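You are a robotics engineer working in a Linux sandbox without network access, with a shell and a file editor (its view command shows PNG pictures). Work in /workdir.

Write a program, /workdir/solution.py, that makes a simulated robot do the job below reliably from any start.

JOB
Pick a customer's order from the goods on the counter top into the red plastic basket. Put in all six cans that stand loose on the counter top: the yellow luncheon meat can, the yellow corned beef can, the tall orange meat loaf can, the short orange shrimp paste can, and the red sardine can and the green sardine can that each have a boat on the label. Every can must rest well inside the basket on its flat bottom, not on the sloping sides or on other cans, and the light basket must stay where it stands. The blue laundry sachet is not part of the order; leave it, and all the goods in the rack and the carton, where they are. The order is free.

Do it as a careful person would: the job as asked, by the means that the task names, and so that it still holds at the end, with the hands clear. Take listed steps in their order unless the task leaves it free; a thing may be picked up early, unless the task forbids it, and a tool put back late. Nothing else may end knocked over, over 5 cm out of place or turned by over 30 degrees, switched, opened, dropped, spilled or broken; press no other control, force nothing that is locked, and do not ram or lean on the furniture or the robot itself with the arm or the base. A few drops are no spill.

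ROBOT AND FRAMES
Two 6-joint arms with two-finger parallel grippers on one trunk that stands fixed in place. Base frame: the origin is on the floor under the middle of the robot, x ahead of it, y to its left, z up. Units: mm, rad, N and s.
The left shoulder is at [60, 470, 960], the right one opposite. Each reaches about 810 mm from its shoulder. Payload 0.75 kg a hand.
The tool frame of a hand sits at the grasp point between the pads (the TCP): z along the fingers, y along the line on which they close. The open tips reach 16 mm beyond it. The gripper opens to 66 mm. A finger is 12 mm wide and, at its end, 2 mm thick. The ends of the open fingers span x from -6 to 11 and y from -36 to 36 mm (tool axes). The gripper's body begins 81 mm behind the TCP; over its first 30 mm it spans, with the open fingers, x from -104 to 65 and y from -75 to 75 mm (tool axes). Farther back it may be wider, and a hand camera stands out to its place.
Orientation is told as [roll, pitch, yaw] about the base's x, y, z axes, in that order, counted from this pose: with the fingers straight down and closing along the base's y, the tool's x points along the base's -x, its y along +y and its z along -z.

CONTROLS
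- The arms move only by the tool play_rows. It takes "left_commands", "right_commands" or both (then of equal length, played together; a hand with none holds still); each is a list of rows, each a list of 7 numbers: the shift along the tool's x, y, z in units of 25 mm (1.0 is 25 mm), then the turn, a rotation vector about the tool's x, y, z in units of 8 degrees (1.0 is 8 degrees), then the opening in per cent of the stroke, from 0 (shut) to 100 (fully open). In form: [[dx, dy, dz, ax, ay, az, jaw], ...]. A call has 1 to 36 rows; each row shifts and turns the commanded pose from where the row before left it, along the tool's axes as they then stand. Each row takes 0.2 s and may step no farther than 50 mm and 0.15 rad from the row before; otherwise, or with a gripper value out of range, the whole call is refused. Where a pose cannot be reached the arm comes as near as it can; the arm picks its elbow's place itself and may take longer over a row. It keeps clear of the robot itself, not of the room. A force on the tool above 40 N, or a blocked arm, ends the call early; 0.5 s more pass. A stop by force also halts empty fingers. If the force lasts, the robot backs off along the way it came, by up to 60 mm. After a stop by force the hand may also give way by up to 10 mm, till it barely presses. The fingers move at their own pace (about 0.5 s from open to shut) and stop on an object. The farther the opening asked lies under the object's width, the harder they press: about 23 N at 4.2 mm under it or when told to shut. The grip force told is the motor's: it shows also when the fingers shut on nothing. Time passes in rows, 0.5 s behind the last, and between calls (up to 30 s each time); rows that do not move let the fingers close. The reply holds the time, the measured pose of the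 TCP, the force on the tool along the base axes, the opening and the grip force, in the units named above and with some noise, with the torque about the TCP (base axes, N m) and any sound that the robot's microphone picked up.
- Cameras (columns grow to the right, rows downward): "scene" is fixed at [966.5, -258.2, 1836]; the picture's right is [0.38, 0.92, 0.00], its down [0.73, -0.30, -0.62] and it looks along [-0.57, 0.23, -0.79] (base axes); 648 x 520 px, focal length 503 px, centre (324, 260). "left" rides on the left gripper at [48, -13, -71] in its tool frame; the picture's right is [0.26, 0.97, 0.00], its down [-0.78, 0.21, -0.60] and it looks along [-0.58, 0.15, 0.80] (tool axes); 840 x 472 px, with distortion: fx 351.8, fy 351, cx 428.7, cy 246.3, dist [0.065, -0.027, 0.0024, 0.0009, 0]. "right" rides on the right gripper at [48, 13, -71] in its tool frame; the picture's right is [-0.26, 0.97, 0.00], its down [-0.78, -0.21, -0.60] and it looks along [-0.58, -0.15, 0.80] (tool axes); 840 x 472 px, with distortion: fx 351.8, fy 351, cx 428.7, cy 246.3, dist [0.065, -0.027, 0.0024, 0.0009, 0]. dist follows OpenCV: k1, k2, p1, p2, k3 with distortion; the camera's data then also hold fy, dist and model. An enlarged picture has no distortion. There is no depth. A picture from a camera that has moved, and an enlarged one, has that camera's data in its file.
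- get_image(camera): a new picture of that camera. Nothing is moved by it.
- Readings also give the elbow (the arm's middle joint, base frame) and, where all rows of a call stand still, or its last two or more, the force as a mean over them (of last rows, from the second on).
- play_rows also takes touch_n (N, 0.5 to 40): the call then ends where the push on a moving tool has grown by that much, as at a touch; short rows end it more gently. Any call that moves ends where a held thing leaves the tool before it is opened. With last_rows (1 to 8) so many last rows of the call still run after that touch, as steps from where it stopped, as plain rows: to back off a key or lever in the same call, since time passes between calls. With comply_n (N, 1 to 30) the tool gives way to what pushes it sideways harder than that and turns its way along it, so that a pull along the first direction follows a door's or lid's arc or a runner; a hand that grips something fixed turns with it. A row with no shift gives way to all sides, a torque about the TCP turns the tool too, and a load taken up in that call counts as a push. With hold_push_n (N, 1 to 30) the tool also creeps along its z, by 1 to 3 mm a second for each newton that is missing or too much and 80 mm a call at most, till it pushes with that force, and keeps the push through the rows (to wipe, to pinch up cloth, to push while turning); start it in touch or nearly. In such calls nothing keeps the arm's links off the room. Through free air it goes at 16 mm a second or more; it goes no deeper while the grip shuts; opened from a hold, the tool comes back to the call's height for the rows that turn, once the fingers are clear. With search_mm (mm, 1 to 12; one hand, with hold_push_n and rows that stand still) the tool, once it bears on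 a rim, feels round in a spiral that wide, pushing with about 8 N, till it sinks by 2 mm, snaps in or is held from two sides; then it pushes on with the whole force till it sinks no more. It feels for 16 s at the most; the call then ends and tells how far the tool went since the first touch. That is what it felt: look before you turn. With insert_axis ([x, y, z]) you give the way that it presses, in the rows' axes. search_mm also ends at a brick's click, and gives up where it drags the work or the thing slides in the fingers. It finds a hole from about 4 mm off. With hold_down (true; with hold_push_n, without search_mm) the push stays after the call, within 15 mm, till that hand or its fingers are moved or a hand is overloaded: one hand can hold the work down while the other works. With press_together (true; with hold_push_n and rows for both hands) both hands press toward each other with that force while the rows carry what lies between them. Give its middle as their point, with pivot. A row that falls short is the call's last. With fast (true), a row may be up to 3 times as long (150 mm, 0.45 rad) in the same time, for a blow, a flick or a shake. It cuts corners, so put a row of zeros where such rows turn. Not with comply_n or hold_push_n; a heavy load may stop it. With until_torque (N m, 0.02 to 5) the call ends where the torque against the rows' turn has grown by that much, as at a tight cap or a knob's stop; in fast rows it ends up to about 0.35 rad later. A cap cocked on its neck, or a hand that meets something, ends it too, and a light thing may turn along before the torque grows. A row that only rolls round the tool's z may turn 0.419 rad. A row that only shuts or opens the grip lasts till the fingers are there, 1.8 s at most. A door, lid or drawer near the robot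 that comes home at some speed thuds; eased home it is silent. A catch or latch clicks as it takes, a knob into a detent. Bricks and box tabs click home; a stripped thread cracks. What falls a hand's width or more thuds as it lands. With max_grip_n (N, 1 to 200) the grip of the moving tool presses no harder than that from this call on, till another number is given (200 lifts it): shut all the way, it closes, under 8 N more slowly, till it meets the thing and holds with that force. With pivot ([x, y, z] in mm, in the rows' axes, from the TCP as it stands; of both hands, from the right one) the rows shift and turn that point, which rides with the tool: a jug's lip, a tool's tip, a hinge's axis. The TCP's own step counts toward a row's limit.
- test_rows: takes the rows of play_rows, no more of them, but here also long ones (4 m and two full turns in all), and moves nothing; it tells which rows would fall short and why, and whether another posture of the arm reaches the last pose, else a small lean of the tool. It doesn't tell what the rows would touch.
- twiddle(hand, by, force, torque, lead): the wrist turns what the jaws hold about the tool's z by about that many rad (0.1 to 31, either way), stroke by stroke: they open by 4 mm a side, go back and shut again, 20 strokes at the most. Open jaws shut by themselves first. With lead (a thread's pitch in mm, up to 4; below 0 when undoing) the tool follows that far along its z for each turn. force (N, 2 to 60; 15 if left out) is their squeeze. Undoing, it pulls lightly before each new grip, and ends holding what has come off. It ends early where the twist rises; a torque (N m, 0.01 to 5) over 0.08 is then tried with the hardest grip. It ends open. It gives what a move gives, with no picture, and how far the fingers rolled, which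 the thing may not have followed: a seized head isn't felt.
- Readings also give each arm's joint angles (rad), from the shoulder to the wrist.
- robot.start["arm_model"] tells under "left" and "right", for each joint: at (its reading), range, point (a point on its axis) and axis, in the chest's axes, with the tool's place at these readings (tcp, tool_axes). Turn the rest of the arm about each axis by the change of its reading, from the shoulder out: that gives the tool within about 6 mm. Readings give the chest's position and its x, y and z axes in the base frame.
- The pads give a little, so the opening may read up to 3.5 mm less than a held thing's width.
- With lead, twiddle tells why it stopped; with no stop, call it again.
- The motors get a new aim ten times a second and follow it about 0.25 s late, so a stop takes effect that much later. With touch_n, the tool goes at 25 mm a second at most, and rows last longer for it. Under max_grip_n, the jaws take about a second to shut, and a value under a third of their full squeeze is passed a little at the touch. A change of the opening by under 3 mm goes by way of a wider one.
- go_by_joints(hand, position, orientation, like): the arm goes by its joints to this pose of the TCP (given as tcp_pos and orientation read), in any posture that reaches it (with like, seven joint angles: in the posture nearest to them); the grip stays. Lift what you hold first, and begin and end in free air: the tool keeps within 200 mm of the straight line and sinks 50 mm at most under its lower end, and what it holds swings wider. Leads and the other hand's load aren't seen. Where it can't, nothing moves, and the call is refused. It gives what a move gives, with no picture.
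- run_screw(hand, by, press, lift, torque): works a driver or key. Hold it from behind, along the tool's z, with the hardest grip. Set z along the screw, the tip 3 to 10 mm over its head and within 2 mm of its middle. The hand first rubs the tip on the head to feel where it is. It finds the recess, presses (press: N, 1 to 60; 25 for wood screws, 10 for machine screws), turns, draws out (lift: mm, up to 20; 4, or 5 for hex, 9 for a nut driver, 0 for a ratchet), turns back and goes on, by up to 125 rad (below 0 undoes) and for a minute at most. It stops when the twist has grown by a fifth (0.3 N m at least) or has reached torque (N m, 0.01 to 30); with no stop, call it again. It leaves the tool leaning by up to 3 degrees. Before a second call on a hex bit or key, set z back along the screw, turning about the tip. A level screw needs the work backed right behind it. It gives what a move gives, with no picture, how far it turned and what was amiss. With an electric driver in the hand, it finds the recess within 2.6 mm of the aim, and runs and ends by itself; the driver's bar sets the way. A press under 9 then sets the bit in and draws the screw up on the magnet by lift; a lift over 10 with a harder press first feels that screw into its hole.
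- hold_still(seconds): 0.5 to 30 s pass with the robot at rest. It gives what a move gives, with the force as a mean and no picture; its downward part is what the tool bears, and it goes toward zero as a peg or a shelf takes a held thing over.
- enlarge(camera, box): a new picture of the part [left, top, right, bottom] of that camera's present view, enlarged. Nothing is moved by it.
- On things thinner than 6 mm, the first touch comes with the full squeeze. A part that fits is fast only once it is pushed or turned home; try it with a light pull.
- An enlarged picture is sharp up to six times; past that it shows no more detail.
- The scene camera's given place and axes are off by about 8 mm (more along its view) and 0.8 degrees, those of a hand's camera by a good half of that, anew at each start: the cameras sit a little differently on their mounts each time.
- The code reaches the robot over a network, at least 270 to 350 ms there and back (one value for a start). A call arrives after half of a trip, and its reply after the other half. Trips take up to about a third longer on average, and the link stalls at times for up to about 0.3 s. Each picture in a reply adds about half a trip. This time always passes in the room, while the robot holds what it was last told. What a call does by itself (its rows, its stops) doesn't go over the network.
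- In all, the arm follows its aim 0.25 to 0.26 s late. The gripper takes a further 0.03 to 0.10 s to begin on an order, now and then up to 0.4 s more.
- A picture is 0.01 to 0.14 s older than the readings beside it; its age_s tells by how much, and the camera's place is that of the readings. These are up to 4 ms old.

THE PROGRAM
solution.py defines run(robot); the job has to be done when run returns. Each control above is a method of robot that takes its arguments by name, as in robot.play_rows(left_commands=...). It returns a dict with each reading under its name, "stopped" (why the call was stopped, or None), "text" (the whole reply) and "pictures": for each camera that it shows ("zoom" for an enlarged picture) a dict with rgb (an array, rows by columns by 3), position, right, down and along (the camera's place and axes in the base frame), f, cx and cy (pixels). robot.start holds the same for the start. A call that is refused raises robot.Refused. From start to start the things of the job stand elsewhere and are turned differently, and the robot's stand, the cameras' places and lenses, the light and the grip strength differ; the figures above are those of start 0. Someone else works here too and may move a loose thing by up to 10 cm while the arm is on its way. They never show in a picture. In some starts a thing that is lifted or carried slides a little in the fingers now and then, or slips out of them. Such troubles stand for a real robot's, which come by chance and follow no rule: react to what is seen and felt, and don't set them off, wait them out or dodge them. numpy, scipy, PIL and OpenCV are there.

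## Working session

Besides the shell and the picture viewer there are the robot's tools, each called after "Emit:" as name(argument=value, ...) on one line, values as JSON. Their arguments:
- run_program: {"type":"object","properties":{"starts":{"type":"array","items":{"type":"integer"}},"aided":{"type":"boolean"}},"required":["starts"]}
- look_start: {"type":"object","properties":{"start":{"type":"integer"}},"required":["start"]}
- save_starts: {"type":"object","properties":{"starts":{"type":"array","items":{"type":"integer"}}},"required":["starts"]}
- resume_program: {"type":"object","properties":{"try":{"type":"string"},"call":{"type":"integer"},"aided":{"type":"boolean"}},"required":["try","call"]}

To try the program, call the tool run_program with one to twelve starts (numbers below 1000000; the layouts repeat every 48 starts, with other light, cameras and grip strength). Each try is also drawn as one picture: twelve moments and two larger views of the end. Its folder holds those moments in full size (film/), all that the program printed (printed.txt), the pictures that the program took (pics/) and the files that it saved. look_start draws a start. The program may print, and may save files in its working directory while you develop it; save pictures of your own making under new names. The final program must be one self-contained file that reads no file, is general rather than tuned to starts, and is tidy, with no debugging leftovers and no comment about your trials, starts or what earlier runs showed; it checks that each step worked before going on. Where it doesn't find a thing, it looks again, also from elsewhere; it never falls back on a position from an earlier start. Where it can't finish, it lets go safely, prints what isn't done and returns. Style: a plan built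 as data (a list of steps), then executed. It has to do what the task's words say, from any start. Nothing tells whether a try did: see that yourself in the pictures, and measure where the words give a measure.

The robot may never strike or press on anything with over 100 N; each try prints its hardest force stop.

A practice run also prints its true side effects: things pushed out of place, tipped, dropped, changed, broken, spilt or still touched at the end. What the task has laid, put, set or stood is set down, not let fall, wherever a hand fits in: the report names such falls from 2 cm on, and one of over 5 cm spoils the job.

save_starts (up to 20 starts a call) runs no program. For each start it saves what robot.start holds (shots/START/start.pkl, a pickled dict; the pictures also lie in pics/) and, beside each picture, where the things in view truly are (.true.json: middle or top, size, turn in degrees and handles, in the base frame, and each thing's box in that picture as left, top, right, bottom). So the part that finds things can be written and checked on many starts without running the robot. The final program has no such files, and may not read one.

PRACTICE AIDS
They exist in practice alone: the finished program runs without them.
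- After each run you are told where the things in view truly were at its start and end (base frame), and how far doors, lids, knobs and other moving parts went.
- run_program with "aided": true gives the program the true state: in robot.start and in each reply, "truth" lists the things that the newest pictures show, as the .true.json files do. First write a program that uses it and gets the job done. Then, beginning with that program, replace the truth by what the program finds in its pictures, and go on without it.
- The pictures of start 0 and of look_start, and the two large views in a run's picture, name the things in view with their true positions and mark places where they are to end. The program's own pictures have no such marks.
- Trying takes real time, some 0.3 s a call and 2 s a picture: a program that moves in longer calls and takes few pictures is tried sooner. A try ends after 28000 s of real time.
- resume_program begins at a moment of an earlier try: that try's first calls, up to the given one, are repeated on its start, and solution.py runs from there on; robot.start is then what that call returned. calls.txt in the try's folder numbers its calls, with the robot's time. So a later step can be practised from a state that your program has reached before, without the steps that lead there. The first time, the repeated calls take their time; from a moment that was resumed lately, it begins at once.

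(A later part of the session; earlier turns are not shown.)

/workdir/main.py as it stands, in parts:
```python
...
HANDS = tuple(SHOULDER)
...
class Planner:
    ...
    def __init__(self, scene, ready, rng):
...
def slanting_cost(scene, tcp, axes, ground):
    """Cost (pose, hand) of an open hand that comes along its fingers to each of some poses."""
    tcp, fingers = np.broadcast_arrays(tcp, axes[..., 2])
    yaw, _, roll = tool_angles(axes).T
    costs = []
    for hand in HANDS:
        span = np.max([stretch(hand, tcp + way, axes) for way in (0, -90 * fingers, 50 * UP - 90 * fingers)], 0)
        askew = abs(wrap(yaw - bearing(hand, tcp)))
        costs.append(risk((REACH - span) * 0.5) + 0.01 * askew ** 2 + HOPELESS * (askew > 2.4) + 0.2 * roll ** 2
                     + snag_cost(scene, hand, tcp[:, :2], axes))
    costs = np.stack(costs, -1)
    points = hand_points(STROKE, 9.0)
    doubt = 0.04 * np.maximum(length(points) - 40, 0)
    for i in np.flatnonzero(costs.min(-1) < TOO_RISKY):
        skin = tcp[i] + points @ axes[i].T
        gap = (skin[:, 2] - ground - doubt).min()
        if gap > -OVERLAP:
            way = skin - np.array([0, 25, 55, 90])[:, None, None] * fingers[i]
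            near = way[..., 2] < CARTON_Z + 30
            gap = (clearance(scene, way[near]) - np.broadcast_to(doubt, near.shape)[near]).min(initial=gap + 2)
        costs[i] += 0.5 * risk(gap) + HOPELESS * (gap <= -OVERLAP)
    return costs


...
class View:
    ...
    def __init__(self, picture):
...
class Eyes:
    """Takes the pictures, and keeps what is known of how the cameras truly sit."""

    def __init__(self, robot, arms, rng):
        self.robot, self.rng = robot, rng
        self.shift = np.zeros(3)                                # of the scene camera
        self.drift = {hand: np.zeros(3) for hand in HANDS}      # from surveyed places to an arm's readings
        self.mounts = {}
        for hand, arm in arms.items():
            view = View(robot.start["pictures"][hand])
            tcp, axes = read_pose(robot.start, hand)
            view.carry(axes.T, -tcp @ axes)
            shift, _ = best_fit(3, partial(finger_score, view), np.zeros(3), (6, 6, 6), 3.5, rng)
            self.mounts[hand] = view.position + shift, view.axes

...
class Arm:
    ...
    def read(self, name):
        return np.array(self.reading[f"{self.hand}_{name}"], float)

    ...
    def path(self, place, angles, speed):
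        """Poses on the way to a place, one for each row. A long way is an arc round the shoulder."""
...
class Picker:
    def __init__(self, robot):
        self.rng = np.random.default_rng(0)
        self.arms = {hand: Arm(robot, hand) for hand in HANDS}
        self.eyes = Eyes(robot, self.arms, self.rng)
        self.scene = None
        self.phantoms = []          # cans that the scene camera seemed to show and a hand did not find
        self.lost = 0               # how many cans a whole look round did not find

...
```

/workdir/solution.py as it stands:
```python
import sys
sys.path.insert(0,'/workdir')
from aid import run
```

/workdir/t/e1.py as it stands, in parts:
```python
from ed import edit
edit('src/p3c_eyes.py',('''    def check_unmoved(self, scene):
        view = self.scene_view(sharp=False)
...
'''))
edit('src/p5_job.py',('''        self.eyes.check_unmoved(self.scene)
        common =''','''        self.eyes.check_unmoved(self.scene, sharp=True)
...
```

```bash
cd /workdir && cat src/p3a_view.py src/p3b_find.py
```

```text
# ---------------------------------------------------------------- pictures

BLURS = np.array([0.6, 1.2, 2.4, 4.8, 9.6])
MAP_UNIT = np.float32(4000)         # maps are kept as whole numbers

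COUNTER_RGB = (0.62, 0.55, 0.46)
COUNTER_SAMPLES = grid(np.arange(400, 700, 15), np.arange(-450, 600, 15), [COUNTER_Z])

# Least and greatest hue in degrees, least and greatest saturation, least brightness.
COLOURS = {"yellow": (33, 60, 0.56, 2, 0.25), "orange": (14, 28, 0.48, 2, 0.2), "red": (-15, 12, 0.48, 2, 0.1),
           "green": (85, 185, 0.16, 2, 0.04), "card": (24, 34, 0.42, 0.6, 0.15), "blue": (195, 235, 0.5, 2, 0.1),
           "bare": (22, 44, 0.12, 0.42, 0.2)}
GLARING_YELLOW = (50, 66, 0.3, 2, 0.45)     # where the picture is overexposed


def step(x):
    return np.clip(x + 0.5, 0, 1)


def edge_maps(rgb):
    """The slopes of a picture, with doubled angles: as they are, and compared with their surroundings."""
    slopes = 0
    for plane, weight in zip(cv2.split(cv2.cvtColor(rgb, cv2.COLOR_RGB2Lab)), (0.25, 0.375, 0.375)):
        x, y = cv2.Scharr(plane, -1, 1, 0, scale=weight), cv2.Scharr(plane, -1, 0, 1, scale=weight)
        slopes += np.dstack([x * x - y * y, 2 * x * y])
    strength = np.sqrt(cv2.magnitude(*cv2.split(slopes))) + 1e-6
    slopes /= (strength * (cv2.GaussianBlur(strength, (0, 0), 3) * 2 + 14))[..., None]
    yield "edge", slopes
    yield "strength", strength / 1000


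def colour_maps(rgb):
    hue, saturation, value = cv2.split(cv2.cvtColor(rgb, cv2.COLOR_RGB2HSV))
    hue = (hue + 60) % 360 - 60

    def within(first, last, low, high, bright):
        return (step(np.minimum(hue - first, last - hue) / 3) * step(value / bright - 1)
                * step(np.minimum(saturation - low, high - saturation) / 0.1))

    for name, limits in COLOURS.items():
        yield name, np.maximum(within(*limits), within(*GLARING_YELLOW) if name == "yellow" else 0)
    yield "dark", step((0.3 - value) / 0.3)
    yield "robot", np.float32((value < 0.42) & (saturation < 0.2))
    yield "open", np.ones_like(value)


def pick_out(image, pixels):
    flat = pixels.reshape(-1, pixels.shape[-1]).astype(np.complex64)
    values = np.concatenate([cv2.remap(image, part.real, part.imag, cv2.INTER_LINEAR)
                             for part in np.array_split(flat, len(flat) // 30000 + 1)])
    return values.reshape(pixels.shape + values.shape[2:])


class View:
    """A picture with its camera, and maps of its edges and colours."""

    def __init__(self, picture):
        self.position = np.array(picture["position"], float)
        self.axes = Rotation.from_matrix([picture[k] for k in ("right", "down", "along")]).as_matrix()
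        f, cx, cy = (picture[k] for k in ("f", "cx", "cy"))
        self.lens = np.array([[f, 0, cx], [0, picture.get("fy", f), cy], [0, 0, 1]])
        rgb = np.float32(picture["rgb"]) / 255
        if "dist" in picture:
            rgb = cv2.remap(rgb, *cv2.initUndistortRectifyMap(self.lens, np.array(picture["dist"], float), None, self.lens,
                                                              rgb.shape[1::-1], cv2.CV_32FC1),
                            cv2.INTER_LINEAR, borderMode=cv2.BORDER_REPLICATE)
        cv2.GaussianBlur(rgb, (0, 0), 0.7, rgb)
        rgb *= self.balance(rgb)
        self.maps = {(name, 0): np.int16(values * MAP_UNIT) for find in (edge_maps, colour_maps) for name, values in find(rgb)}

    def balance(self, rgb):
        """The gains that take out the camera's colour cast, judged by the bare counter."""
        rgb = pick_out(rgb, self.pixels(COUNTER_SAMPLES))
        bare = rgb[(rgb.min(1) > 0.55 * rgb.max(1)) & (rgb.max(1) > 0.35) & (rgb[:, 0] > rgb[:, 2])]
        return COUNTER_RGB / np.median(bare, 0) if len(bare) > 40 else 1

    def carry(self, turn, shift):
        """Turns the camera about the origin, then shifts it."""
        self.position, self.axes = turn @ self.position + shift, self.axes @ turn.T

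    def levelling(self):
        """The turn of the camera that brings the room's straight edges onto the base's axes."""
        power = (self.maps["strength", 0] * (1000 / MAP_UNIT)) ** 2
        slopes = unit(np.float32(self.maps["edge", 0])) * power[..., None]
        mean, total = (cv2.GaussianBlur(m, (0, 0), 2.5) for m in (slopes, power))
        curved = np.uint8(self.maps["robot", 0] + self.maps["red", 0] > 0.3 * MAP_UNIT)
        curved[[0, -1]] = curved[:, [0, -1]] = 1
        rows, columns = np.nonzero((length(mean) > 0.93 * total) & (power > 60)
                                   & (cv2.dilate(curved, np.ones((11, 11))) == 0))
        across = heading(np.arctan2(*mean[rows, columns].T[::-1]) / 2)
        planes = unit(np.c_[across, -dot(across, np.c_[columns, rows])] @ self.lens @ self.axes)
        vector = np.zeros(3)
        for slack in np.radians(np.geomspace(5, 0.7, 14)):
            normals = planes @ rotation(vector).T
            nearest = np.eye(3)[abs(normals).argmin(1)]
            miss, slope = dot(normals, nearest), np.cross(normals, nearest)
            weighted = slope.T / (1 + (miss / slack) ** 2) ** 2
            vector -= np.linalg.solve(weighted @ slope + 0.1 * np.eye(3), weighted @ miss)
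        return rotation(vector)

    def ignore(self, corners):
        """Blanks out something that is in the way, given its corners."""
        pixels = self.pixels(corners)
        hull = cv2.convexHull(np.int32(np.c_[pixels.real, pixels.imag]))
        for name in ("edge", "open"):
            cv2.fillConvexPoly(self.maps[name, 0], hull, (0, 0))
            cv2.polylines(self.maps[name, 0], [hull], True, (0, 0), 9)

    def scale(self, point):
        """Pixels to the millimetre at a point."""
        return self.lens[0, 0] / length(point - self.position)

    def pixels(self, points):
        """Picture places as complex numbers, column + row j."""
        seen = (points - self.position[..., None, :]) @ np.swapaxes(self.lens @ self.axes, -1, -2)
        return (seen[..., 0] + 1j * seen[..., 1]) / np.maximum(seen[..., 2], 1e-3)

    def sample(self, name, pixels, blur):
        if (name, blur) not in self.maps:
            self.maps[name, blur] = cv2.GaussianBlur(self.maps[name, 0], (0, 0), blur)
        return pick_out(self.maps[name, blur], pixels) / MAP_UNIT

    def colour(self, name, points, blur):
        """The share of the points that show a colour."""
        return self.sample(name, self.pixels(points), blur).mean(-1)

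    def edge(self, curve, blur):
        """How well a curve follows an edge: about 1 on a clear one, about 0 on bare or busy ground."""
        pixels = self.pixels(curve)
        edges = self.sample("edge", (pixels[..., 1:] + pixels[..., :-1]) / 2, blur)
        along = np.exp(2j * np.angle(np.diff(pixels)))
        return -(edges[..., 0] * along.real + edges[..., 1] * along.imag).mean(-1) * np.hypot(1, blur / 1.2)


def blur_for(doubt):
    return BLURS[abs(np.log(BLURS / (0.3 * doubt))).argmin()]


def fit(score, guess, spread, pixels_per_mm, rng, rounds=14, count=400):
    """Climbs to the best score from about a guess; returns the figures found and their score.

    The pictures are blurred at first to match the doubt in the first figures, which are places.
    """
    mean, spread = np.array(guess, float), np.array(spread, float)
    cover, best, best_score = np.diag(spread ** 2), mean, -np.inf
    for _ in range(rounds):
        blur = blur_for(pixels_per_mm * np.sqrt(np.diag(cover)[:2].mean()))
        tries = np.vstack([best, rng.multivariate_normal(mean, cover, count)])
        order = np.argsort(0.01 * (((tries - guess) / spread) ** 2).sum(-1) - score(tries, blur))
        elite, best = tries[order[:count // 12]], tries[order[0]]
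        mean, cover = elite.mean(0), 0.2 * cover + 0.8 * np.cov(elite.T)
    return best, float(score(best[None], BLURS[0])[0])


def best_fit(repeats, *problem, **options):
    return max((fit(*problem, **options) for _ in range(repeats)), key=lambda found: found[1])


def peaks(score, guesses, spread, pixels_per_mm, rng, count):
    """Climbs from the best few of many guesses, taking only one from each neighbourhood."""
    if not len(guesses):
        return []
    blur = blur_for(2 * spread[0] * pixels_per_mm)
    values = np.concatenate([score(part, blur) for part in np.array_split(guesses, len(guesses) // 2000 + 1)])
    found = []
    while len(found) < count and values.max() > -np.inf:
        guess = guesses[values.argmax()]
        found.append(fit(score, guess, spread, pixels_per_mm, rng, rounds=8, count=150))
        values[length(guesses[:, :2] - guess[:2]) < 6 * spread[0]] = -np.inf
    return sorted(found, key=lambda peak: -peak[1])


class CanShape:
    """Curves on cans with these lid centres and axes, measured from the end that a camera faces."""

    def __init__(self, view, lid, axis, height):
        over = dot(view.position - lid, axis)[..., None]
        toward = view.position - lid - over * axis
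        self.flipped, self.open = over < -height, (over > 0) | (over < -height)
        self.end, self.axis = lid - self.flipped * height * axis, np.where(self.flipped, -axis, axis)
        self.height, self.front = height, unit(toward)
        self.side = np.cross(self.axis, self.front)
        self.half = np.arccos(np.minimum(CAN_R / length(toward), 0.95))[..., None]
        self.end_on = np.clip((CAN_R + 18 - length(toward)) / 16, 0, 1) * self.open[..., 0]

    def points(self, angle, depth, radius=CAN_R - 0.4):
        angle, depth = np.broadcast_arrays(angle, depth)
        return (self.end[..., None, :] - depth[..., None] * self.axis[..., None, :]
                + radius * (np.cos(angle)[..., None] * self.front[..., None, :]
                            + np.sin(angle)[..., None] * self.side[..., None, :]))

    def near_arc(self, depth):
        return self.points(self.half * np.linspace(-1, 1, 13), depth)

    def crest(self, beyond=0.0):
        """The outline of the nearer end against what lies behind it."""
        along = np.linspace(-1, 1, 19)
        angle = np.where(self.open, np.pi + (np.pi - self.half) * along, self.half * along)
        return self.points(angle, 0.5 - 0.5 * beyond, CAN_R - 0.4 + beyond)

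    def flank(self, sign, beyond=0.0):
        return self.points(sign * self.half, np.linspace(4, self.height - 4, 11), CAN_R - 0.8 + beyond)

    def label(self, first=0.15, last=0.9):
        across, down = grid(np.linspace(-0.85, 0.85, 7), np.linspace(first, last, 5)).T
        return self.points(self.half * across, self.height * down)

    def face(self, radius, count=12):
        return self.points(np.linspace(0, 2 * np.pi, count), 2.0, radius)

    def along_outline(self, measure):
        """The weighted mean of some measure over the curves that show as edges. End on, only the crest does."""
        crest = measure(self.crest())
        whole = (0.26 * crest + 0.2 * measure(self.near_arc(3.5)) + 0.14 * measure(self.near_arc(self.height - 0.5))
                 + 0.2 * measure(self.flank(-1)) + 0.2 * measure(self.flank(1)))
        return whole + self.end_on * (0.8 * crest - whole)

    def tab_sides(self):
        """The long sides of a pull tab on the nearer end, at every turn and a few heights."""
        x = np.linspace(-8, 19, 14)
        y = np.interp(x, (0, 11, 20), (8.4, 6.3, 2.3))
        turn, depth, aside = grid(np.radians(np.arange(0, 360, 5)), np.arange(0.5, 4), (-1.5, 0, 1.5)).T[..., None]
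        return [self.points(turn + sign * np.arctan2(y, x), depth, np.hypot(x, y)[:, None])
                + aside[..., None] * self.side for sign in (-1, 1)]


# ---------------------------------------------------------------- finding things

GLIMPSED, SEEN, SURE = 0.38, 0.5, 0.62      # the least scores of a can
CLEAR = 0.64                                # the least clearness of an outline that leaves no doubt
MIDDLE = np.array([450, 50, RIM_Z])


@dataclass
class Sighting:
    can: Can
    score: float
    view: View
    known: Can = None               # the can of the scene that it is taken for

    def clashes(self, other):
        """Whether the two cannot both be true."""
        a, b = (line(can.foot, can.lid, 7)[2:5] for can in (self.can, other.can))
        lids = self.view.pixels(np.array([self.can.lid, other.can.lid]))
        return (length(a[:, None, :2] - b[:, :2]).min() < 2 * CAN_R - 10 or self.known and self.known is other.known
                or self.view is other.view and abs(lids[0] - lids[1]) < 15 * self.view.scale(self.can.lid))

    def bears_out(self, other):
        """Whether this one shows the same can from elsewhere."""
        return (min(self.score, other.score) > GLIMPSED and self.can.kind == other.can.kind
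                and not any(sighting.can is sighting.known for sighting in (self, other))
                and length(self.view.position - other.view.position) > 50
                and length(self.can.middle - other.can.middle) < 12 and abs(dot(self.can.axis, other.can.axis)) > 0.95)


def finger_edges(opening, reach):
    """For either finger, the ends of its outline's edges in the tool frame: (finger, edge, end, xyz)."""
    far, near, outer = np.array([[-1.7, 0, 16], [7.8, 0, 16], [7.8, 3, 16]]) + (0, opening / 2, 0)
    edges = np.array([(far, near), (far, far + np.multiply((-0.347, 0.093, -1), reach)),
                      (outer, outer + np.multiply((0.22, 0.377, -1), reach))])
    return np.array([edges * (1, side, 1) for side in (-1, 1)])


def finger_score(view, shift, blur):
    """How well the open fingers' outline fits a view in the tool frame, if the camera sits off by a shift."""
    total = 0
    for side, edges in zip((-1, 1), finger_edges(STROKE, 30)):
        for ends, inward in zip(edges, ((0, 0, -2), (2, 0, 0), (-1.4, -1.4 * side, 0))):
            curve = line(*ends, 13) - shift[:, None]
            total += (view.edge(curve, blur) + view.colour("dark", curve + inward, blur)
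                      - view.colour("dark", curve - inward, blur)) / 6
    return total


def counter_grid(spacing, *more):
    return grid(np.arange(230, 760, spacing), np.arange(-580, 780, spacing), *more)


def basket_score(view, pose, blur):
    """How well a basket's outline parts red from the rest. A fourth figure in the pose raises it."""
    rise = pose[..., 3:].sum(-1, keepdims=True)
    rings = [at_height(oval(pose[..., :3], axes, 90), z + rise) for axes, z in
             ((RIM_AXES, RIM_Z - RIM_R), (HANDLE_AXES, HANDLE_Z - RIM_R), (np.add(FLOOR_AXES, 1), COUNTER_Z + 2))]
    rim, handle, foot = (view.pixels(ring) for ring in rings)
    outward = 1j * np.exp(1j * np.angle(np.roll(rim, -1, -1) - np.roll(rim, 1, -1)))
    depth = ((rings[0] - view.position[..., None, :]) * view.axes[..., None, 2, :]).sum(-1)
    raised = np.maximum(((handle - rim) / outward).real * (np.arange(90) >= 45), 0)
    outline = rim + outward * np.maximum(raised + RIM_R * view.lens[0, 0] / depth, ((foot - rim) / outward).real)
    inside, outside = (view.sample("red", outline + side * (1 + blur) * outward, blur) for side in (-1, 1))
    return (inside - outside).mean(-1)


def find_basket(view, height_doubt, rng):
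    """The basket's pose and its seeming height over the counter, or None."""
    guesses = counter_grid(12, np.arange(0, np.pi, np.pi / 10), [0])
    guesses = guesses[view.colour("red", at_height(oval(guesses[:, :3], RIM_AXES, 12), RIM_Z), BLURS[2]) > 0.4]
    if not len(guesses):
        return None
    score, scale = partial(basket_score, view), view.scale(np.r_[guesses[0, :2], RIM_Z])
    rough, _ = peaks(score, guesses, (10, 10, 0.2, height_doubt), scale, rng, 2)[0]
    pose, value = max((fit(score, rough + (0, 0, turn, 0), (6, 6, 0.1, height_doubt), scale, rng, rounds=20)
                       for turn in (0, np.pi) * 2), key=lambda found: found[1])
    return pose if value > 0.4 else None


def carton_score(view, xy, blur):
    """How well a carton's flaps fit the brown in a view."""
    (x, y), total = CARTON_HALF, 0
    flaps = [[(-x, s * y, 100), (x, s * y, 100), (x, s * (y + SIDE_FLAP), 92), (-x, s * (y + SIDE_FLAP), 92)] for s in (-1, 1)]
    flaps.append([(-x, -y, 100), (-x, y, 100), (-x - FRONT_FLAP, y, 14), (-x - FRONT_FLAP, -y, 14)])
    for corners, weight in zip(np.array(flaps, float), (1.5, 0.5, 0.5)):
        origin = at_height(xy, COUNTER_Z)[:, None]
        for k in range(4):
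            side = origin + line(corners[k - 1], corners[k], 15)
            inward = corners[(k + 1) % 4] - corners[k]
            inward *= 5 / length(inward)
            total += weight / 4 * (view.edge(side, blur) + view.colour("card", side + inward, blur)
                                   - view.colour("card", side - inward, blur))
            total += weight / 8 * view.colour("card", side + 5 * inward, blur)
    return total


def find_carton(views, rng):
    def score(xy, blur):
        return sum(carton_score(view, xy, blur) for view in views)

    guesses = grid(np.arange(600, 900, 8), np.arange(150, 700, 8))
    xy, value = peaks(score, guesses, (6, 6), views[0].scale(np.array([700, 300, CARTON_Z])), rng, 3)[0]
    return xy if value > 0.9 else None


def find_sachet(view):
    spots = grid(np.arange(450, 800, 5), np.arange(-350, 500, 5))
    blue = view.colour("blue", at_height(oval(at_height(spots, 0), 18, 8), COUNTER_Z + 5), BLURS[2])
    return spots[blue > 0.8 * blue.max()].mean(0) if blue.max() > 0.4 else None


def label_score(view, can):
    """A bonus where a can's side has the colour of its kind and its lid has not, else a penalty.

    A part of the tall orange can looks like the short one, but the colour goes on beyond it.
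    """
    shape = CanShape(view, can.lid, can.axis, can.height)
    side, lid = (view.colour(can.colour, points, BLURS[0]) for points in (shape.label(), shape.face(17)))
    beyond = view.colour("orange", shape.label(1.12, 1.4), BLURS[0]) if can.kind == "short" else 0
    return 0.5 * np.minimum(side, 0.15) + 0.4 * np.minimum(side, 0.45) - 0.4 * lid - np.minimum(beyond, 0.3) - 0.1


def can_score(view, can, blur):
    return CanShape(view, can.lid, can.axis, can.height).along_outline(partial(view.edge, blur=blur))


def lid_score(view, can, blur):
    return view.edge(CanShape(view, can.lid, can.axis, can.height).face(CAN_R - 0.4, 40), blur)


def shows(view, can, colour):
    """The share of a can's place in the picture that has some colour."""
    shape = CanShape(view, can.lid, can.axis, can.height)
    return view.colour(colour, shape.face(15) if can.in_basket else shape.label(), BLURS[0])


def ends_are_right(view, lid, axis, height):
    """Whether the pull tab is at the end taken for the lid; None where neither end shows well."""
    shape = CanShape(view, lid, axis, height)
    if dot(unit(view.position - shape.end), shape.axis) < 0.3 or view.colour("open", shape.face(15), 0) < 0.9:
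        return None
    has_tab = sum(view.edge(side, BLURS[0]) for side in shape.tab_sides()).max() > 0.48
    return has_tab != shape.flipped.item()


def known_cans(view, scene, kinds, rng):
    """Sightings of the scene's loose cans about where they should be."""
    for can in (can for can in scene.cans if can.kind in kinds and not can.packed):
        def at(pose):
            return replace(can, xy=pose[..., :2], lying=None if can.upright else pose[..., 2])

        pose, value = best_fit(3, lambda poses, blur: can_score(view, at(poses), blur), np.r_[can.xy, can.lying or 0],
                               (4, 4, 0.1), view.scale(can.lid), rng, rounds=9, count=150)
        yield Sighting(at(pose), value + label_score(view, at(pose)) + 0.1, view, can)


def packed_cans(view, scene, kinds, rng):
    """Sightings of the packed cans by their lids.

    The short can has the last claim to a lid, and may be hidden unless its place shows red.
    """
    for can in (can for can in scene.cans if can.kind in kinds and can.packed):
        spots = can.xy + grid(np.arange(-60, 61, 3), np.arange(-60, 61, 3))
        for xy, value in peaks(lambda xy, blur: lid_score(view, replace(can, xy=xy), blur), spots, (3, 3),
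                               view.scale(can.lid), rng, 4):
            score = value + 0.24 - 0.003 * length(xy - can.xy)
            if score > SURE:
                flat = depth_inside(scene.basket, FLOOR_AXES, xy) > CAN_R - 8
                weight = 0.1 if can.kind == "short" else 1
                yield Sighting(replace(can, xy=xy, packed=flat), SURE + weight * (score - SURE), view, can)
        if can.top < RIM_Z and shows(view, can, "open") > 0.9 and shows(view, can, "red") < 0.85:
            yield Sighting(can, SURE - 0.01, view, can)


def zones(view, scene):
    """The places in a view where a can may be: (on the counter, False) and (in the basket, True)."""
    spots = counter_grid(4)
    spots = spots[view.sample("open", view.pixels(at_height(spots, COUNTER_Z + CAN_R)[:, None]), 0)[:, 0] > 0]
    if scene.carton is not None:
        spots = spots[(abs(spots - scene.carton) > np.add(CARTON_HALF, 15)).any(1)]
    depth = depth_inside(scene.basket, RIM_AXES, spots)
    return (spots[depth < -12], False), (spots[depth > CAN_R], True)


def standing_cans(view, scene, kinds, rng):
    for (spots, in_basket), alike in product(zones(view, scene), (kinds - {"short"}, kinds & {"short"})):
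        def score(xy, blur):
            return can_score(view, Can(min(alike), xy, in_basket), blur)

        for xy, value in peaks(score, spots, (3, 3), view.scale(MIDDLE), rng, 14 - 7 * in_basket) if alike else ():
            for can in (Can(kind, xy, in_basket) for kind in sorted(alike)):
                yield Sighting(can, value + label_score(view, can), view)


def lying_cans(view, scene, kinds, rng):
    """Where no end shows, the foot is taken to be the end nearer to where the can toppled."""
    for (spots, in_basket), kind in product(zones(view, scene), sorted(kinds)):
        def score(poses, blur):
            can = Can(kind, poses[:, :2], in_basket, poses[:, 2])
            return can_score(view, can, blur) + label_score(view, can)

        if len(spots):
            middles = at_height(oval(spots, 20, 8), COUNTER_Z + CAN_R)
            spots = spots[view.colour(Can(kind, spots).colour, middles, BLURS[2]) > 0.15]
        guesses = np.vstack([at_height(spots, turn) for turn in np.arange(0, np.pi, np.pi / 14)])
        for pose, value in peaks(score, guesses, (3, 3, 0.12), view.scale(MIDDLE), rng, 6):
            can = Can(kind, pose[:2], in_basket, pose[2])
            right = ends_are_right(view, can.lid, can.axis, can.height)
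            can.ends_known = right is not None
            if right is None:
                ways = [can.xy - old.xy for old in scene.cans if old.kind == kind and not old.packed]
                right = dot(min(ways, key=length, default=0), heading(can.lying)) >= 0
            can.lying += 0 if right else np.pi
            yield Sighting(can, value - 0.08, view)


def choose(sightings, least):
    """The best sightings that do not clash and that the order has room for."""
    chosen = []
    for new in sorted(sightings, key=lambda sighting: -sighting.score):
        if (new.score > least and new.can.kind in lacking(old.can for old in chosen)
                and not any(new.clashes(old) for old in chosen)):
            chosen.append(new)
    return chosen


def pinpoint(view, can, lid, axis, doubt, sway, rng):
    """The lid and the axis of a can close by, from a guess at both, and the clearness of its outline.

    A seam or the rim's inner edge can pass for the outline, so what lies just beyond it counts too.
    """
    guess, spread, scale = np.r_[lid, axis], np.r_[doubt, sway], view.scale(lid)

    def score(tries, blur):
        shape = CanShape(view, tries[:, :3], unit(tries[:, 3:]), can.height)
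        beyond = sum(view.colour(can.colour, shape.flank(sign, 1.5 + blur / scale), blur) for sign in (-1, 1))
        beyond += view.edge(shape.crest(1.2), BLURS[0]) * (blur < scale / 2)
        return (shape.along_outline(partial(view.edge, blur=blur)) - 0.1 * beyond
                - 0.012 * (((tries - guess) / spread) ** 2).sum(-1))

    fine = np.minimum(spread, np.repeat((2.0, 0.06), 3))
    rough = peaks(score, guess + spread * rng.normal(size=(5000, 6)), fine, scale, rng, 4)[0][0]
    best, _ = best_fit(3, score, rough, fine, scale, rng, rounds=10, count=250)
    shape = CanShape(view, best[:3], unit(best[3:]), can.height)
    edges, shown = (shape.along_outline(partial(measure, blur=BLURS[0]))
                    for measure in (view.edge, partial(view.colour, "open")))
    return best[:3], unit(best[3:]), edges / max(shown, 0.5)
```

```bash
cd /workdir && python - <<'E'
import ast,re,collections
src=open('main.py').read()
t=ast.parse(src)
words=collections.Counter(re.findall(r'[A-Za-z_]\w*',src))
for n in ast.walk(t):
    names=[]
    if isinstance(n,(ast.FunctionDef,ast.ClassDef)): names=[n.name]
    elif isinstance(n,ast.Name) and isinstance(n.ctx,ast.Store): names=[n.id]
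    elif isinstance(n,ast.alias): names=[n.asname or n.name]
    elif isinstance(n,ast.arg): names=[n.arg]
    for k in names:
        if words[k]<2: print('once',k,n.lineno)
# unused locals / args
for f in ast.walk(t):
    if isinstance(f,ast.FunctionDef):
        st={n.id for n in ast.walk(f) if isinstance(n,ast.Name) and isinstance(n.ctx,ast.Store)}|{a.arg for a in f.args.args}
        ld={n.id for n in ast.walk(f) if isinstance(n,ast.Name) and isinstance(n.ctx,ast.Load)}
        u=st-ld-{'_','self'}
        if u: print('unused in',f.name,u)
print('longest line',max(map(len,src.splitlines())))
print([m.start() for m in re.finditer(r'\n\n\n\n',src)])
print(re.findall(r'open\(|truth|pickle|imwrite|import os|sleep',src))
E
grep -n "print(" main.py; grep -n -B3 "^# -----" main.py | cut -c1-90; tail -12 main.py; cp main.py solution.py; python -c "import solution; print('ok')"; md5sum main.py solution.py
```

```text
once run 1755
once best_score 860
unused in fit {'best_score'}
unused in __init__ {'arm'}
unused in find_fixtures {'place'}
longest line 127
[]
[]
1714:            print(f"Trouble: {trouble}.")
1750:            print(f"Not done: the {kind} can was not found.")
1752:            print(f"Not done: the {can.kind} can could not be stood in the basket.")
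1760:        print(f"Given up: {trouble}.")
162-    return action(*arguments)
163-
164-
165:# ---------------------------------------------------------------- geometry
--
373-    return gap
374-
375-
376:# ---------------------------------------------------------------- planning
--
713-    return Planner(scene, ready, rng).plan() if ready else []
714-
715-
716:# ---------------------------------------------------------------- pictures
--
939-                + aside[..., None] * self.side for sign in (-1, 1)]
940-
941-
942:# ---------------------------------------------------------------- finding things
--
1302-                arm.bear(lid - can.height * seen, seen)
1303-
1304-
1305:# ---------------------------------------------------------------- moving
--
1499-        self.start_afresh()
1500-
1501-
1502:# ---------------------------------------------------------------- the job
            print(f"Not done: the {kind} can was not found.")
        for can in (can for can in cans if not can.packed):
            print(f"Not done: the {can.kind} can could not be stood in the basket.")


def run(robot):
    picker = Picker(robot)
    try:
        picker.work()
    except (Trouble, robot.Refused) as trouble:
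        print(f"Given up: {trouble}.")
    picker.report()
ok
ab8c5dc93f35217198d3bcbe399aa157  main.py
ab8c5dc93f35217198d3bcbe399aa157  solution.py
```

```bash
cd /workdir && python - <<'E'
def ed(p,*pairs):
    s=open(p).read()
    for a,b in pairs:
        assert s.count(a)==1,(a,s.count(a))
        s=s.replace(a,b)
    open(p,'w').write(s)
ed('src/p3a_view.py',("cover, best, best_score = np.diag(spread ** 2), mean, -np.inf","cover, best = np.diag(spread ** 2), mean"))
ed('src/p3c_eyes.py',("def __init__(self, robot, arms, rng):","def __init__(self, robot, rng):"),("for hand, arm in arms.items():","for hand in HANDS:"))
ed('src/p5_job.py',("Eyes(robot, self.arms, self.rng)","Eyes(robot, self.rng)"))
E
grep -n "arms" src/p3c_eyes.py; sh build.sh && cp main.py solution.py && python -c "import solution; print('ok')"; md5sum main.py solution.py
```

```text
ok
7867911a5b8d6d2cca2d7659183ec1a5  main.py
7867911a5b8d6d2cca2d7659183ec1a5  solution.py
```

Emit:
run_program(starts=[36,37,38,39,40,41], aided=false)

```text
start 36: the program ran to its end; ended at 444 s after 221 calls; force stops 3, the hardest at 40 N; side effects: none; picture: runs/030_start36/film.png
truly, at the start (base frame, mm): shrimp paste can middle [588.0, -382.0, 947.0], turned -9.0 degrees; plastic basket middle [462.0, -54.0, 963.0], turned 2.0 degrees; luncheon meat can middle [396.0, 127.0, 964.0], turned 3.0 degrees; boat-label sardine can middle [490.0, -258.0, 964.0], turned 105.0 degrees; boat-label sardine can middle [534.0, 199.0, 964.0], turned 44.0 degrees; corned beef can middle [407.0, 265.0, 964.0], turned -86.0 degrees; meat loaf can middle [406.0, -378.0, 964.0], turned -13.0 degrees; red basket handle middle [465.0, -118.0, 1010.0], turned to -0.0 degrees (shut 0.0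, open 180.0); card drawer middle [498.0, 482.0, 848.0], slid to 0.0 (shut 0.0, open 280.0); sardine carton front flap middle [644.0, 450.0, 983.0], turned to 248.0 degrees (shut 0.0, open 252.0); cloth drawer middle [498.0, -91.0, 848.0], slid to 0.0 (shut 0.0, open 280.0)
truly, at the end (base frame, mm): shrimp paste can middle [500.0, -8.0, 950.0], turned 41.0 degrees; plastic basket middle [463.0, -53.0, 963.0], turned 2.0 degrees; luncheon meat can middle [552.0, -52.0, 967.0], turned -27.0 degrees; boat-label sardine can middle [377.0, -58.0, 967.0], turned 76.0 degrees; boat-label sardine can middle [431.0, -19.0, 967.0], turned 4.0 degrees; corned beef can middle [429.0, -106.0, 967.0], turned -147.0 degrees; meat loaf can middle [489.0, -82.0, 967.0], turned 7.0 degrees; red basket handle middle [466.0, -117.0, 1010.0], turned to -0.0 degrees (shut 0.0, open 180.0)
truly, parts that move: red basket handle turns from 0 (shut) to 180 (open) degrees: -0 at the start, -0 to -0 on the way, -0 at the end; card drawer slides from 0 (shut) to 280 (open) mm: 0 at the start, 0 to 0 on the way, 0 at the end; sardine carton front flap turns from 0 (shut) to 252 (open) degrees: 248 at the start, 248 to 248 on the way, 248 at the end; cloth drawer slides from 0 (shut) to 280 (open) mm: 0 at the start, 0 to 0 on the way, 0 at the end; sardine carton right flap turns from 0 (shut) to 194 (open) degrees: 186 at the start, 186 to 186 on the way, 186 at the end; sardine carton back flap turns from 0 (shut) to 196 (open) degrees: 192 at the start, 192 to 192 on the way, 192 at the end

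start 37: the program ran to its end; ended at 432 s after 213 calls; force stops 0; side effects: none; picture: runs/030_start37/film.png
truly, at the start (base frame, mm): shrimp paste can middle [558.0, -158.0, 947.0], turned 51.0 degrees; plastic basket middle [348.0, -8.0, 963.0], turned -12.0 degrees; luncheon meat can middle [321.0, 182.0, 964.0], turned 83.0 degrees; boat-label sardine can middle [365.0, -214.0, 964.0], turned -85.0 degrees; boat-label sardine can middle [482.0, 270.0, 964.0], turned -49.0 degrees; corned beef can middle [401.0, 409.0, 964.0], turned 59.0 degrees; meat loaf can middle [349.0, -319.0, 964.0], turned 109.0 degrees; red basket handle middle [334.0, -71.0, 1010.0], turned to -0.0 degrees (shut 0.0, open 180.0); price card middle [580.0, -350.0, 920.0], turned -82.0 degrees; sardine carton front flap middle [543.0, 400.0, 983.0], turned to 248.0 degrees (shut 0.0, open 252.0); sardine carton right flap middle [655.0, 229.0, 1017.0], turned to 186.0 degrees (shut 0.0, open 194.0)
truly, at the end (base frame, mm): shrimp paste can middle [312.0, 46.0, 950.0], turned 121.0 degrees; plastic basket middle [348.0, -8.0, 963.0], turned -12.0 degrees; luncheon meat can middle [383.0, -62.0, 967.0], turned 59.0 degrees; boat-label sardine can middle [428.0, -11.0, 967.0], turned -44.0 degrees; boat-label sardine can middle [373.0, 24.0, 967.0], turned -39.0 degrees; corned beef can middle [321.0, -45.0, 967.0], turned 29.0 degrees; meat loaf can middle [267.0, -3.0, 967.0], turned 89.0 degrees; red basket handle middle [335.0, -70.0, 1010.0], turned to -0.0 degrees (shut 0.0, open 180.0); cloth drawer middle [398.0, -141.0, 848.0], slid to 0.0 (shut 0.0, open 280.0)
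truly, parts that move: red basket handle turns from 0 (shut) to 180 (open) degrees: -0 at the start, -0 to -0 on the way, -0 at the end; sardine carton front flap turns from 0 (shut) to 252 (open) degrees: 248 at the start, 248 to 248 on the way, 248 at the end; sardine carton right flap turns from 0 (shut) to 194 (open) degrees: 186 at the start, 186 to 186 on the way, 186 at the end; card drawer slides from 0 (shut) to 280 (open) mm: 0 at the start, 0 to 0 on the way, 0 at the end; cloth drawer slides from 0 (shut) to 280 (open) mm: 0 at the start, 0 to 0 on the way, 0 at the end; sardine carton left flap turns from 0 (shut) to 194 (open) degrees: 186 at the start, 186 to 186 on the way, 186 at the end

start 38: the program ran to its end; ended at 448 s after 216 calls; force stops 0; side effects: none; picture: runs/030_start38/film.png
truly, at the start (base frame, mm): shrimp paste can middle [561.0, -225.0, 947.0], turned -42.0 degrees; plastic basket middle [422.0, 20.0, 963.0], turned -8.0 degrees; luncheon meat can middle [320.0, 227.0, 964.0], turned -106.0 degrees; boat-label sardine can middle [320.0, -256.0, 964.0], turned -113.0 degrees; boat-label sardine can middle [348.0, 321.0, 964.0], turned -16.0 degrees; corned beef can middle [321.0, 414.0, 964.0], turned -15.0 degrees; meat loaf can middle [461.0, -308.0, 964.0], turned -105.0 degrees; red basket handle middle [413.0, -44.0, 1010.0], turned to -0.0 degrees (shut 0.0, open 180.0); price card middle [630.0, -350.0, 920.0], turned -82.0 degrees
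truly, at the end (base frame, mm): shrimp paste can middle [479.0, 57.0, 950.0], turned 29.0 degrees; plastic basket middle [424.0, 21.0, 963.0], turned -8.0 degrees; luncheon meat can middle [409.0, 58.0, 967.0], turned -166.0 degrees; boat-label sardine can middle [374.0, -16.0, 967.0], turned -94.0 degrees; boat-label sardine can middle [342.0, 42.0, 967.0], turned -16.0 degrees; corned beef can middle [505.0, 0.0, 967.0], turned -25.0 degrees; meat loaf can middle [441.0, -3.0, 967.0], turned -95.0 degrees; red basket handle middle [415.0, -43.0, 1010.0], turned to -0.0 degrees (shut 0.0, open 180.0)
truly, parts that move: red basket handle turns from 0 (shut) to 180 (open) degrees: -0 at the start, -0 to -0 on the way, -0 at the end; sardine carton right flap turns from 0 (shut) to 194 (open) degrees: 186 at the start, 186 to 186 on the way, 186 at the end; cloth drawer slides from 0 (shut) to 280 (open) mm: 0 at the start, 0 to 0 on the way, 0 at the end; sardine carton front flap turns from 0 (shut) to 252 (open) degrees: 248 at the start, 248 to 248 on the way, 248 at the end; card drawer slides from 0 (shut) to 280 (open) mm: 0 at the start, 0 to 0 on the way, 0 at the end

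start 39: the program ran to its end; ended at 449 s after 216 calls; force stops 1, the hardest at 40 N; side effects: none; picture: runs/030_start39/film.png
truly, at the start (base frame, mm): shrimp paste can middle [547.0, -301.0, 947.0], turned -1.0 degrees; plastic basket middle [505.0, -8.0, 963.0], turned 90.0 degrees; luncheon meat can middle [373.0, 179.0, 964.0], turned 99.0 degrees; boat-label sardine can middle [453.0, -239.0, 964.0], turned -114.0 degrees; boat-label sardine can middle [598.0, 317.0, 964.0], turned 161.0 degrees; corned beef can middle [372.0, 371.0, 964.0], turned 146.0 degrees; meat loaf can middle [373.0, -402.0, 964.0], turned -110.0 degrees; red basket handle middle [569.0, -8.0, 1010.0], turned to -0.0 degrees (shut 0.0, open 180.0)
truly, at the end (base frame, mm): shrimp paste can middle [554.0, 4.0, 950.0], turned -21.0 degrees; plastic basket middle [506.0, -8.0, 963.0], turned 90.0 degrees; luncheon meat can middle [531.0, 66.0, 967.0], turned 90.0 degrees; boat-label sardine can middle [486.0, -14.0, 967.0], turned -103.0 degrees; boat-label sardine can middle [548.0, -62.0, 967.0], turned 109.0 degrees; corned beef can middle [467.0, 49.0, 967.0], turned 136.0 degrees; meat loaf can middle [484.0, -81.0, 967.0], turned -70.0 degrees
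truly, parts that move: red basket handle turns from 0 (shut) to 180 (open) degrees: -0 at the start, -0 to -0 on the way, -0 at the end; sardine carton front flap turns from 0 (shut) to 252 (open) degrees: 248.6 at the start, 248.6 to 248.7 on the way, 248.7 at the end; sardine carton right flap turns from 0 (shut) to 194 (open) degrees: 186 at the start, 186 to 186 on the way, 186 at the end; card drawer slides from 0 (shut) to 280 (open) mm: 0 at the start, 0 to 0 on the way, 0 at the end; cloth drawer slides from 0 (shut) to 280 (open) mm: 0 at the start, 0 to 0 on the way, 0 at the end; sardine carton left flap turns from 0 (shut) to 194 (open) degrees: 186 at the start, 186 to 186 on the way, 186 at the end

start 40: the program ran to its end; ended at 429 s after 215 calls; force stops 1, the hardest at 40 N; side effects: none; picture: runs/030_start40/film.png
truly, at the start (base frame, mm): shrimp paste can middle [426.0, -239.0, 947.0], turned 19.0 degrees; plastic basket middle [337.0, 13.0, 963.0], turned 101.0 degrees; luncheon meat can middle [282.0, 262.0, 964.0], turned -119.0 degrees; boat-label sardine can middle [315.0, -205.0, 964.0], turned -158.0 degrees; boat-label sardine can middle [394.0, 248.0, 964.0], turned 37.0 degrees; corned beef can middle [291.0, 356.0, 964.0], turned 106.0 degrees; meat loaf can middle [271.0, -322.0, 964.0], turned 16.0 degrees; red basket handle middle [400.0, 25.0, 1010.0], turned to -0.0 degrees (shut 0.0, open 180.0); cloth drawer middle [398.0, -41.0, 848.0], slid to 0.0 (shut 0.0, open 280.0); price card middle [580.0, -250.0, 920.0], turned -82.0 degrees
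truly, at the end (base frame, mm): shrimp paste can middle [381.0, 52.0, 950.0], turned -21.0 degrees; plastic basket middle [337.0, 13.0, 963.0], turned 101.0 degrees; luncheon meat can middle [292.0, 43.0, 967.0], turned 161.0 degrees; boat-label sardine can middle [386.0, -9.0, 967.0], turned -148.0 degrees; boat-label sardine can middle [304.0, -19.0, 967.0], turned -13.0 degrees; corned beef can middle [350.0, -67.0, 967.0], turned 76.0 degrees; meat loaf can middle [332.0, 95.0, 967.0], turned 56.0 degrees; red basket handle middle [401.0, 25.0, 1010.0], turned to -0.0 degrees (shut 0.0, open 180.0)
truly, parts that move: red basket handle turns from 0 (shut) to 180 (open) degrees: -0 at the start, -0 to -0 on the way, -0 at the end; cloth drawer slides from 0 (shut) to 280 (open) mm: 0 at the start, 0 to 0 on the way, 0 at the end; sardine carton right flap turns from 0 (shut) to 194 (open) degrees: 186 at the start, 186 to 186 on the way, 186 at the end; card drawer slides from 0 (shut) to 280 (open) mm: 0 at the start, 0 to 0 on the way, 0 at the end; sardine carton front flap turns from 0 (shut) to 252 (open) degrees: 248 at the start, 248 to 248 on the way, 248 at the end

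start 41: the program ran to its end; ended at 469 s after 240 calls; force stops 0; side effects: none; picture: runs/030_start41/film.png
truly, at the start (base frame, mm): shrimp paste can middle [434.0, -74.0, 947.0], turned 122.0 degrees; plastic basket middle [449.0, 147.0, 963.0], turned -76.0 degrees; luncheon meat can middle [393.0, 431.0, 964.0], turned 164.0 degrees; boat-label sardine can middle [316.0, -120.0, 964.0], turned 85.0 degrees; boat-label sardine can middle [517.0, 427.0, 964.0], turned -73.0 degrees; corned beef can middle [477.0, 528.0, 964.0], turned -67.0 degrees; meat loaf can middle [347.0, -304.0, 964.0], turned -81.0 degrees; red basket handle middle [387.0, 131.0, 1010.0], turned to -0.0 degrees (shut 0.0, open 180.0); sardine carton front flap middle [593.0, 400.0, 983.0], turned to 248.0 degrees (shut 0.0, open 252.0); card drawer middle [448.0, 432.0, 848.0], slid to 0.0 (shut 0.0, open 280.0); price card middle [630.0, -350.0, 920.0], turned -82.0 degrees; sardine carton right flap middle [705.0, 229.0, 1017.0], turned to 186.0 degrees (shut 0.0, open 194.0)
truly, at the end (base frame, mm): shrimp paste can middle [453.0, 59.0, 950.0], turned 50.0 degrees; plastic basket middle [450.0, 146.0, 963.0], turned -75.0 degrees; luncheon meat can middle [481.0, 175.0, 967.0], turned 134.0 degrees; boat-label sardine can middle [446.0, 230.0, 967.0], turned -144.0 degrees; boat-label sardine can middle [415.0, 113.0, 967.0], turned -143.0 degrees; corned beef can middle [402.0, 179.0, 967.0], turned 162.0 degrees; meat loaf can middle [505.0, 109.0, 967.0], turned -11.0 degrees; red basket handle middle [387.0, 130.0, 1010.0], turned to -0.0 degrees (shut 0.0, open 180.0)
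truly, parts that move: red basket handle turns from 0 (shut) to 180 (open) degrees: -0 at the start, -0 to -0 on the way, -0 at the end; sardine carton front flap turns from 0 (shut) to 252 (open) degrees: 248 at the start, 248 to 248 on the way, 248 at the end; card drawer slides from 0 (shut) to 280 (open) mm: 0 at the start, 0 to 0 on the way, 0 at the end; sardine carton right flap turns from 0 (shut) to 194 (open) degrees: 186 at the start, 186 to 186 on the way, 186 at the end; cloth drawer slides from 0 (shut) to 280 (open) mm: 0 at the start, 0 to 0 on the way, 0 at the end; sardine carton back flap turns from 0 (shut) to 196 (open) degrees: 192 at the start, 192 to 192 on the way, 192 at the end; sardine carton left flap turns from 0 (shut) to 194 (open) degrees: 186 at the start, 186 to 186 on the way, 186 at the end
```

```bash
cd /workdir && for s in 36 37 38 39 40 41; do echo "== $s"; cat runs/030_start$s/printed.txt; done; ls runs/030_start36 runs/030_start36/film
cat > t/endgap.py <<'E'
import numpy as np
from scipy.spatial import cKDTree
def gaps(name,b,cans):
    a=np.linspace(0,2*np.pi,720); r=np.c_[123*np.cos(a),91*np.sin(a)]
    y=np.radians(b[2]); R=np.array([[np.cos(y),-np.sin(y)],[np.sin(y),np.cos(y)]])
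    r=r@R.T+b[:2]; c=np.array(cans,float)
    d=cKDTree(r).query(c)[0]-27
    dd=np.linalg.norm(c[:,None]-c,axis=-1)+np.eye(6)*999
    print(name,'gap to edge of flat bottom',np.round(d,1),' least can-can gap',round(dd.min()-54,1))
E
python - <<'E'
import sys; sys.path.insert(0,'t')
from endgap import gaps
gaps(36,(463,-53,2),[(500,-8),(552,-52),(377,-58),(431,-19),(429,-106),(489,-82)])
gaps(37,(348,-8,-12),[(312,46),(383,-62),(428,-11),(373,24),(321,-45),(267,-3)])
gaps(38,(424,21,-8),[(479,57),(409,58),(374,-16),(342,42),(505,0),(441,-3)])
gaps(39,(506,-8,90),[(554,4),(531,66),(486,-14),(548,-62),(467,49),(484,-81)])
gaps(40,(337,13,101),[(381,52),(292,43),(386,-9),(304,-19),(350,-67),(332,95)])
gaps(41,(450,146,-75),[(453,59),(481,175),(446,230),(415,113),(402,179),(505,109)])
E
```

```text
== 36
== 37
== 38
== 39
== 40
== 41
runs/030_start36:
calls.txt
film
film.png
pics
printed.txt
solution.py

runs/030_start36/film:
00_0s.png
01_26s.png
02_52s.png
03_114s.png
04_138s.png
05_170s.png
06_192s.png
07_230s.png
08_278s.png
09_341s.png
10_385s.png
11_444s.png
36 gap to edge of flat bottom [14.1  7.   9.8 24.6  7.2 31.1]  least can-can gap 10.6
37 gap to edge of flat bottom [ 9.7  9.9 13.6 26.1 20.7 13.1]  least can-can gap 10.3
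38 gap to edge of flat bottom [10.3 27.6 12.1 10.4 11.3 40.5]  least can-can gap 8.6
39 gap to edge of flat bottom [15.4 11.1 43.8  9.5 10.7 13.8]  least can-can gap 11.8
40 gap to edge of flat bottom [ 9.8 19.2 16.1 22.7 14.9 12.5]  least can-can gap 7.2
41 gap to edge of flat bottom [ 5.6 24.8  8.7 19.4 17.4  9.9]  least can-can gap 11.2
```

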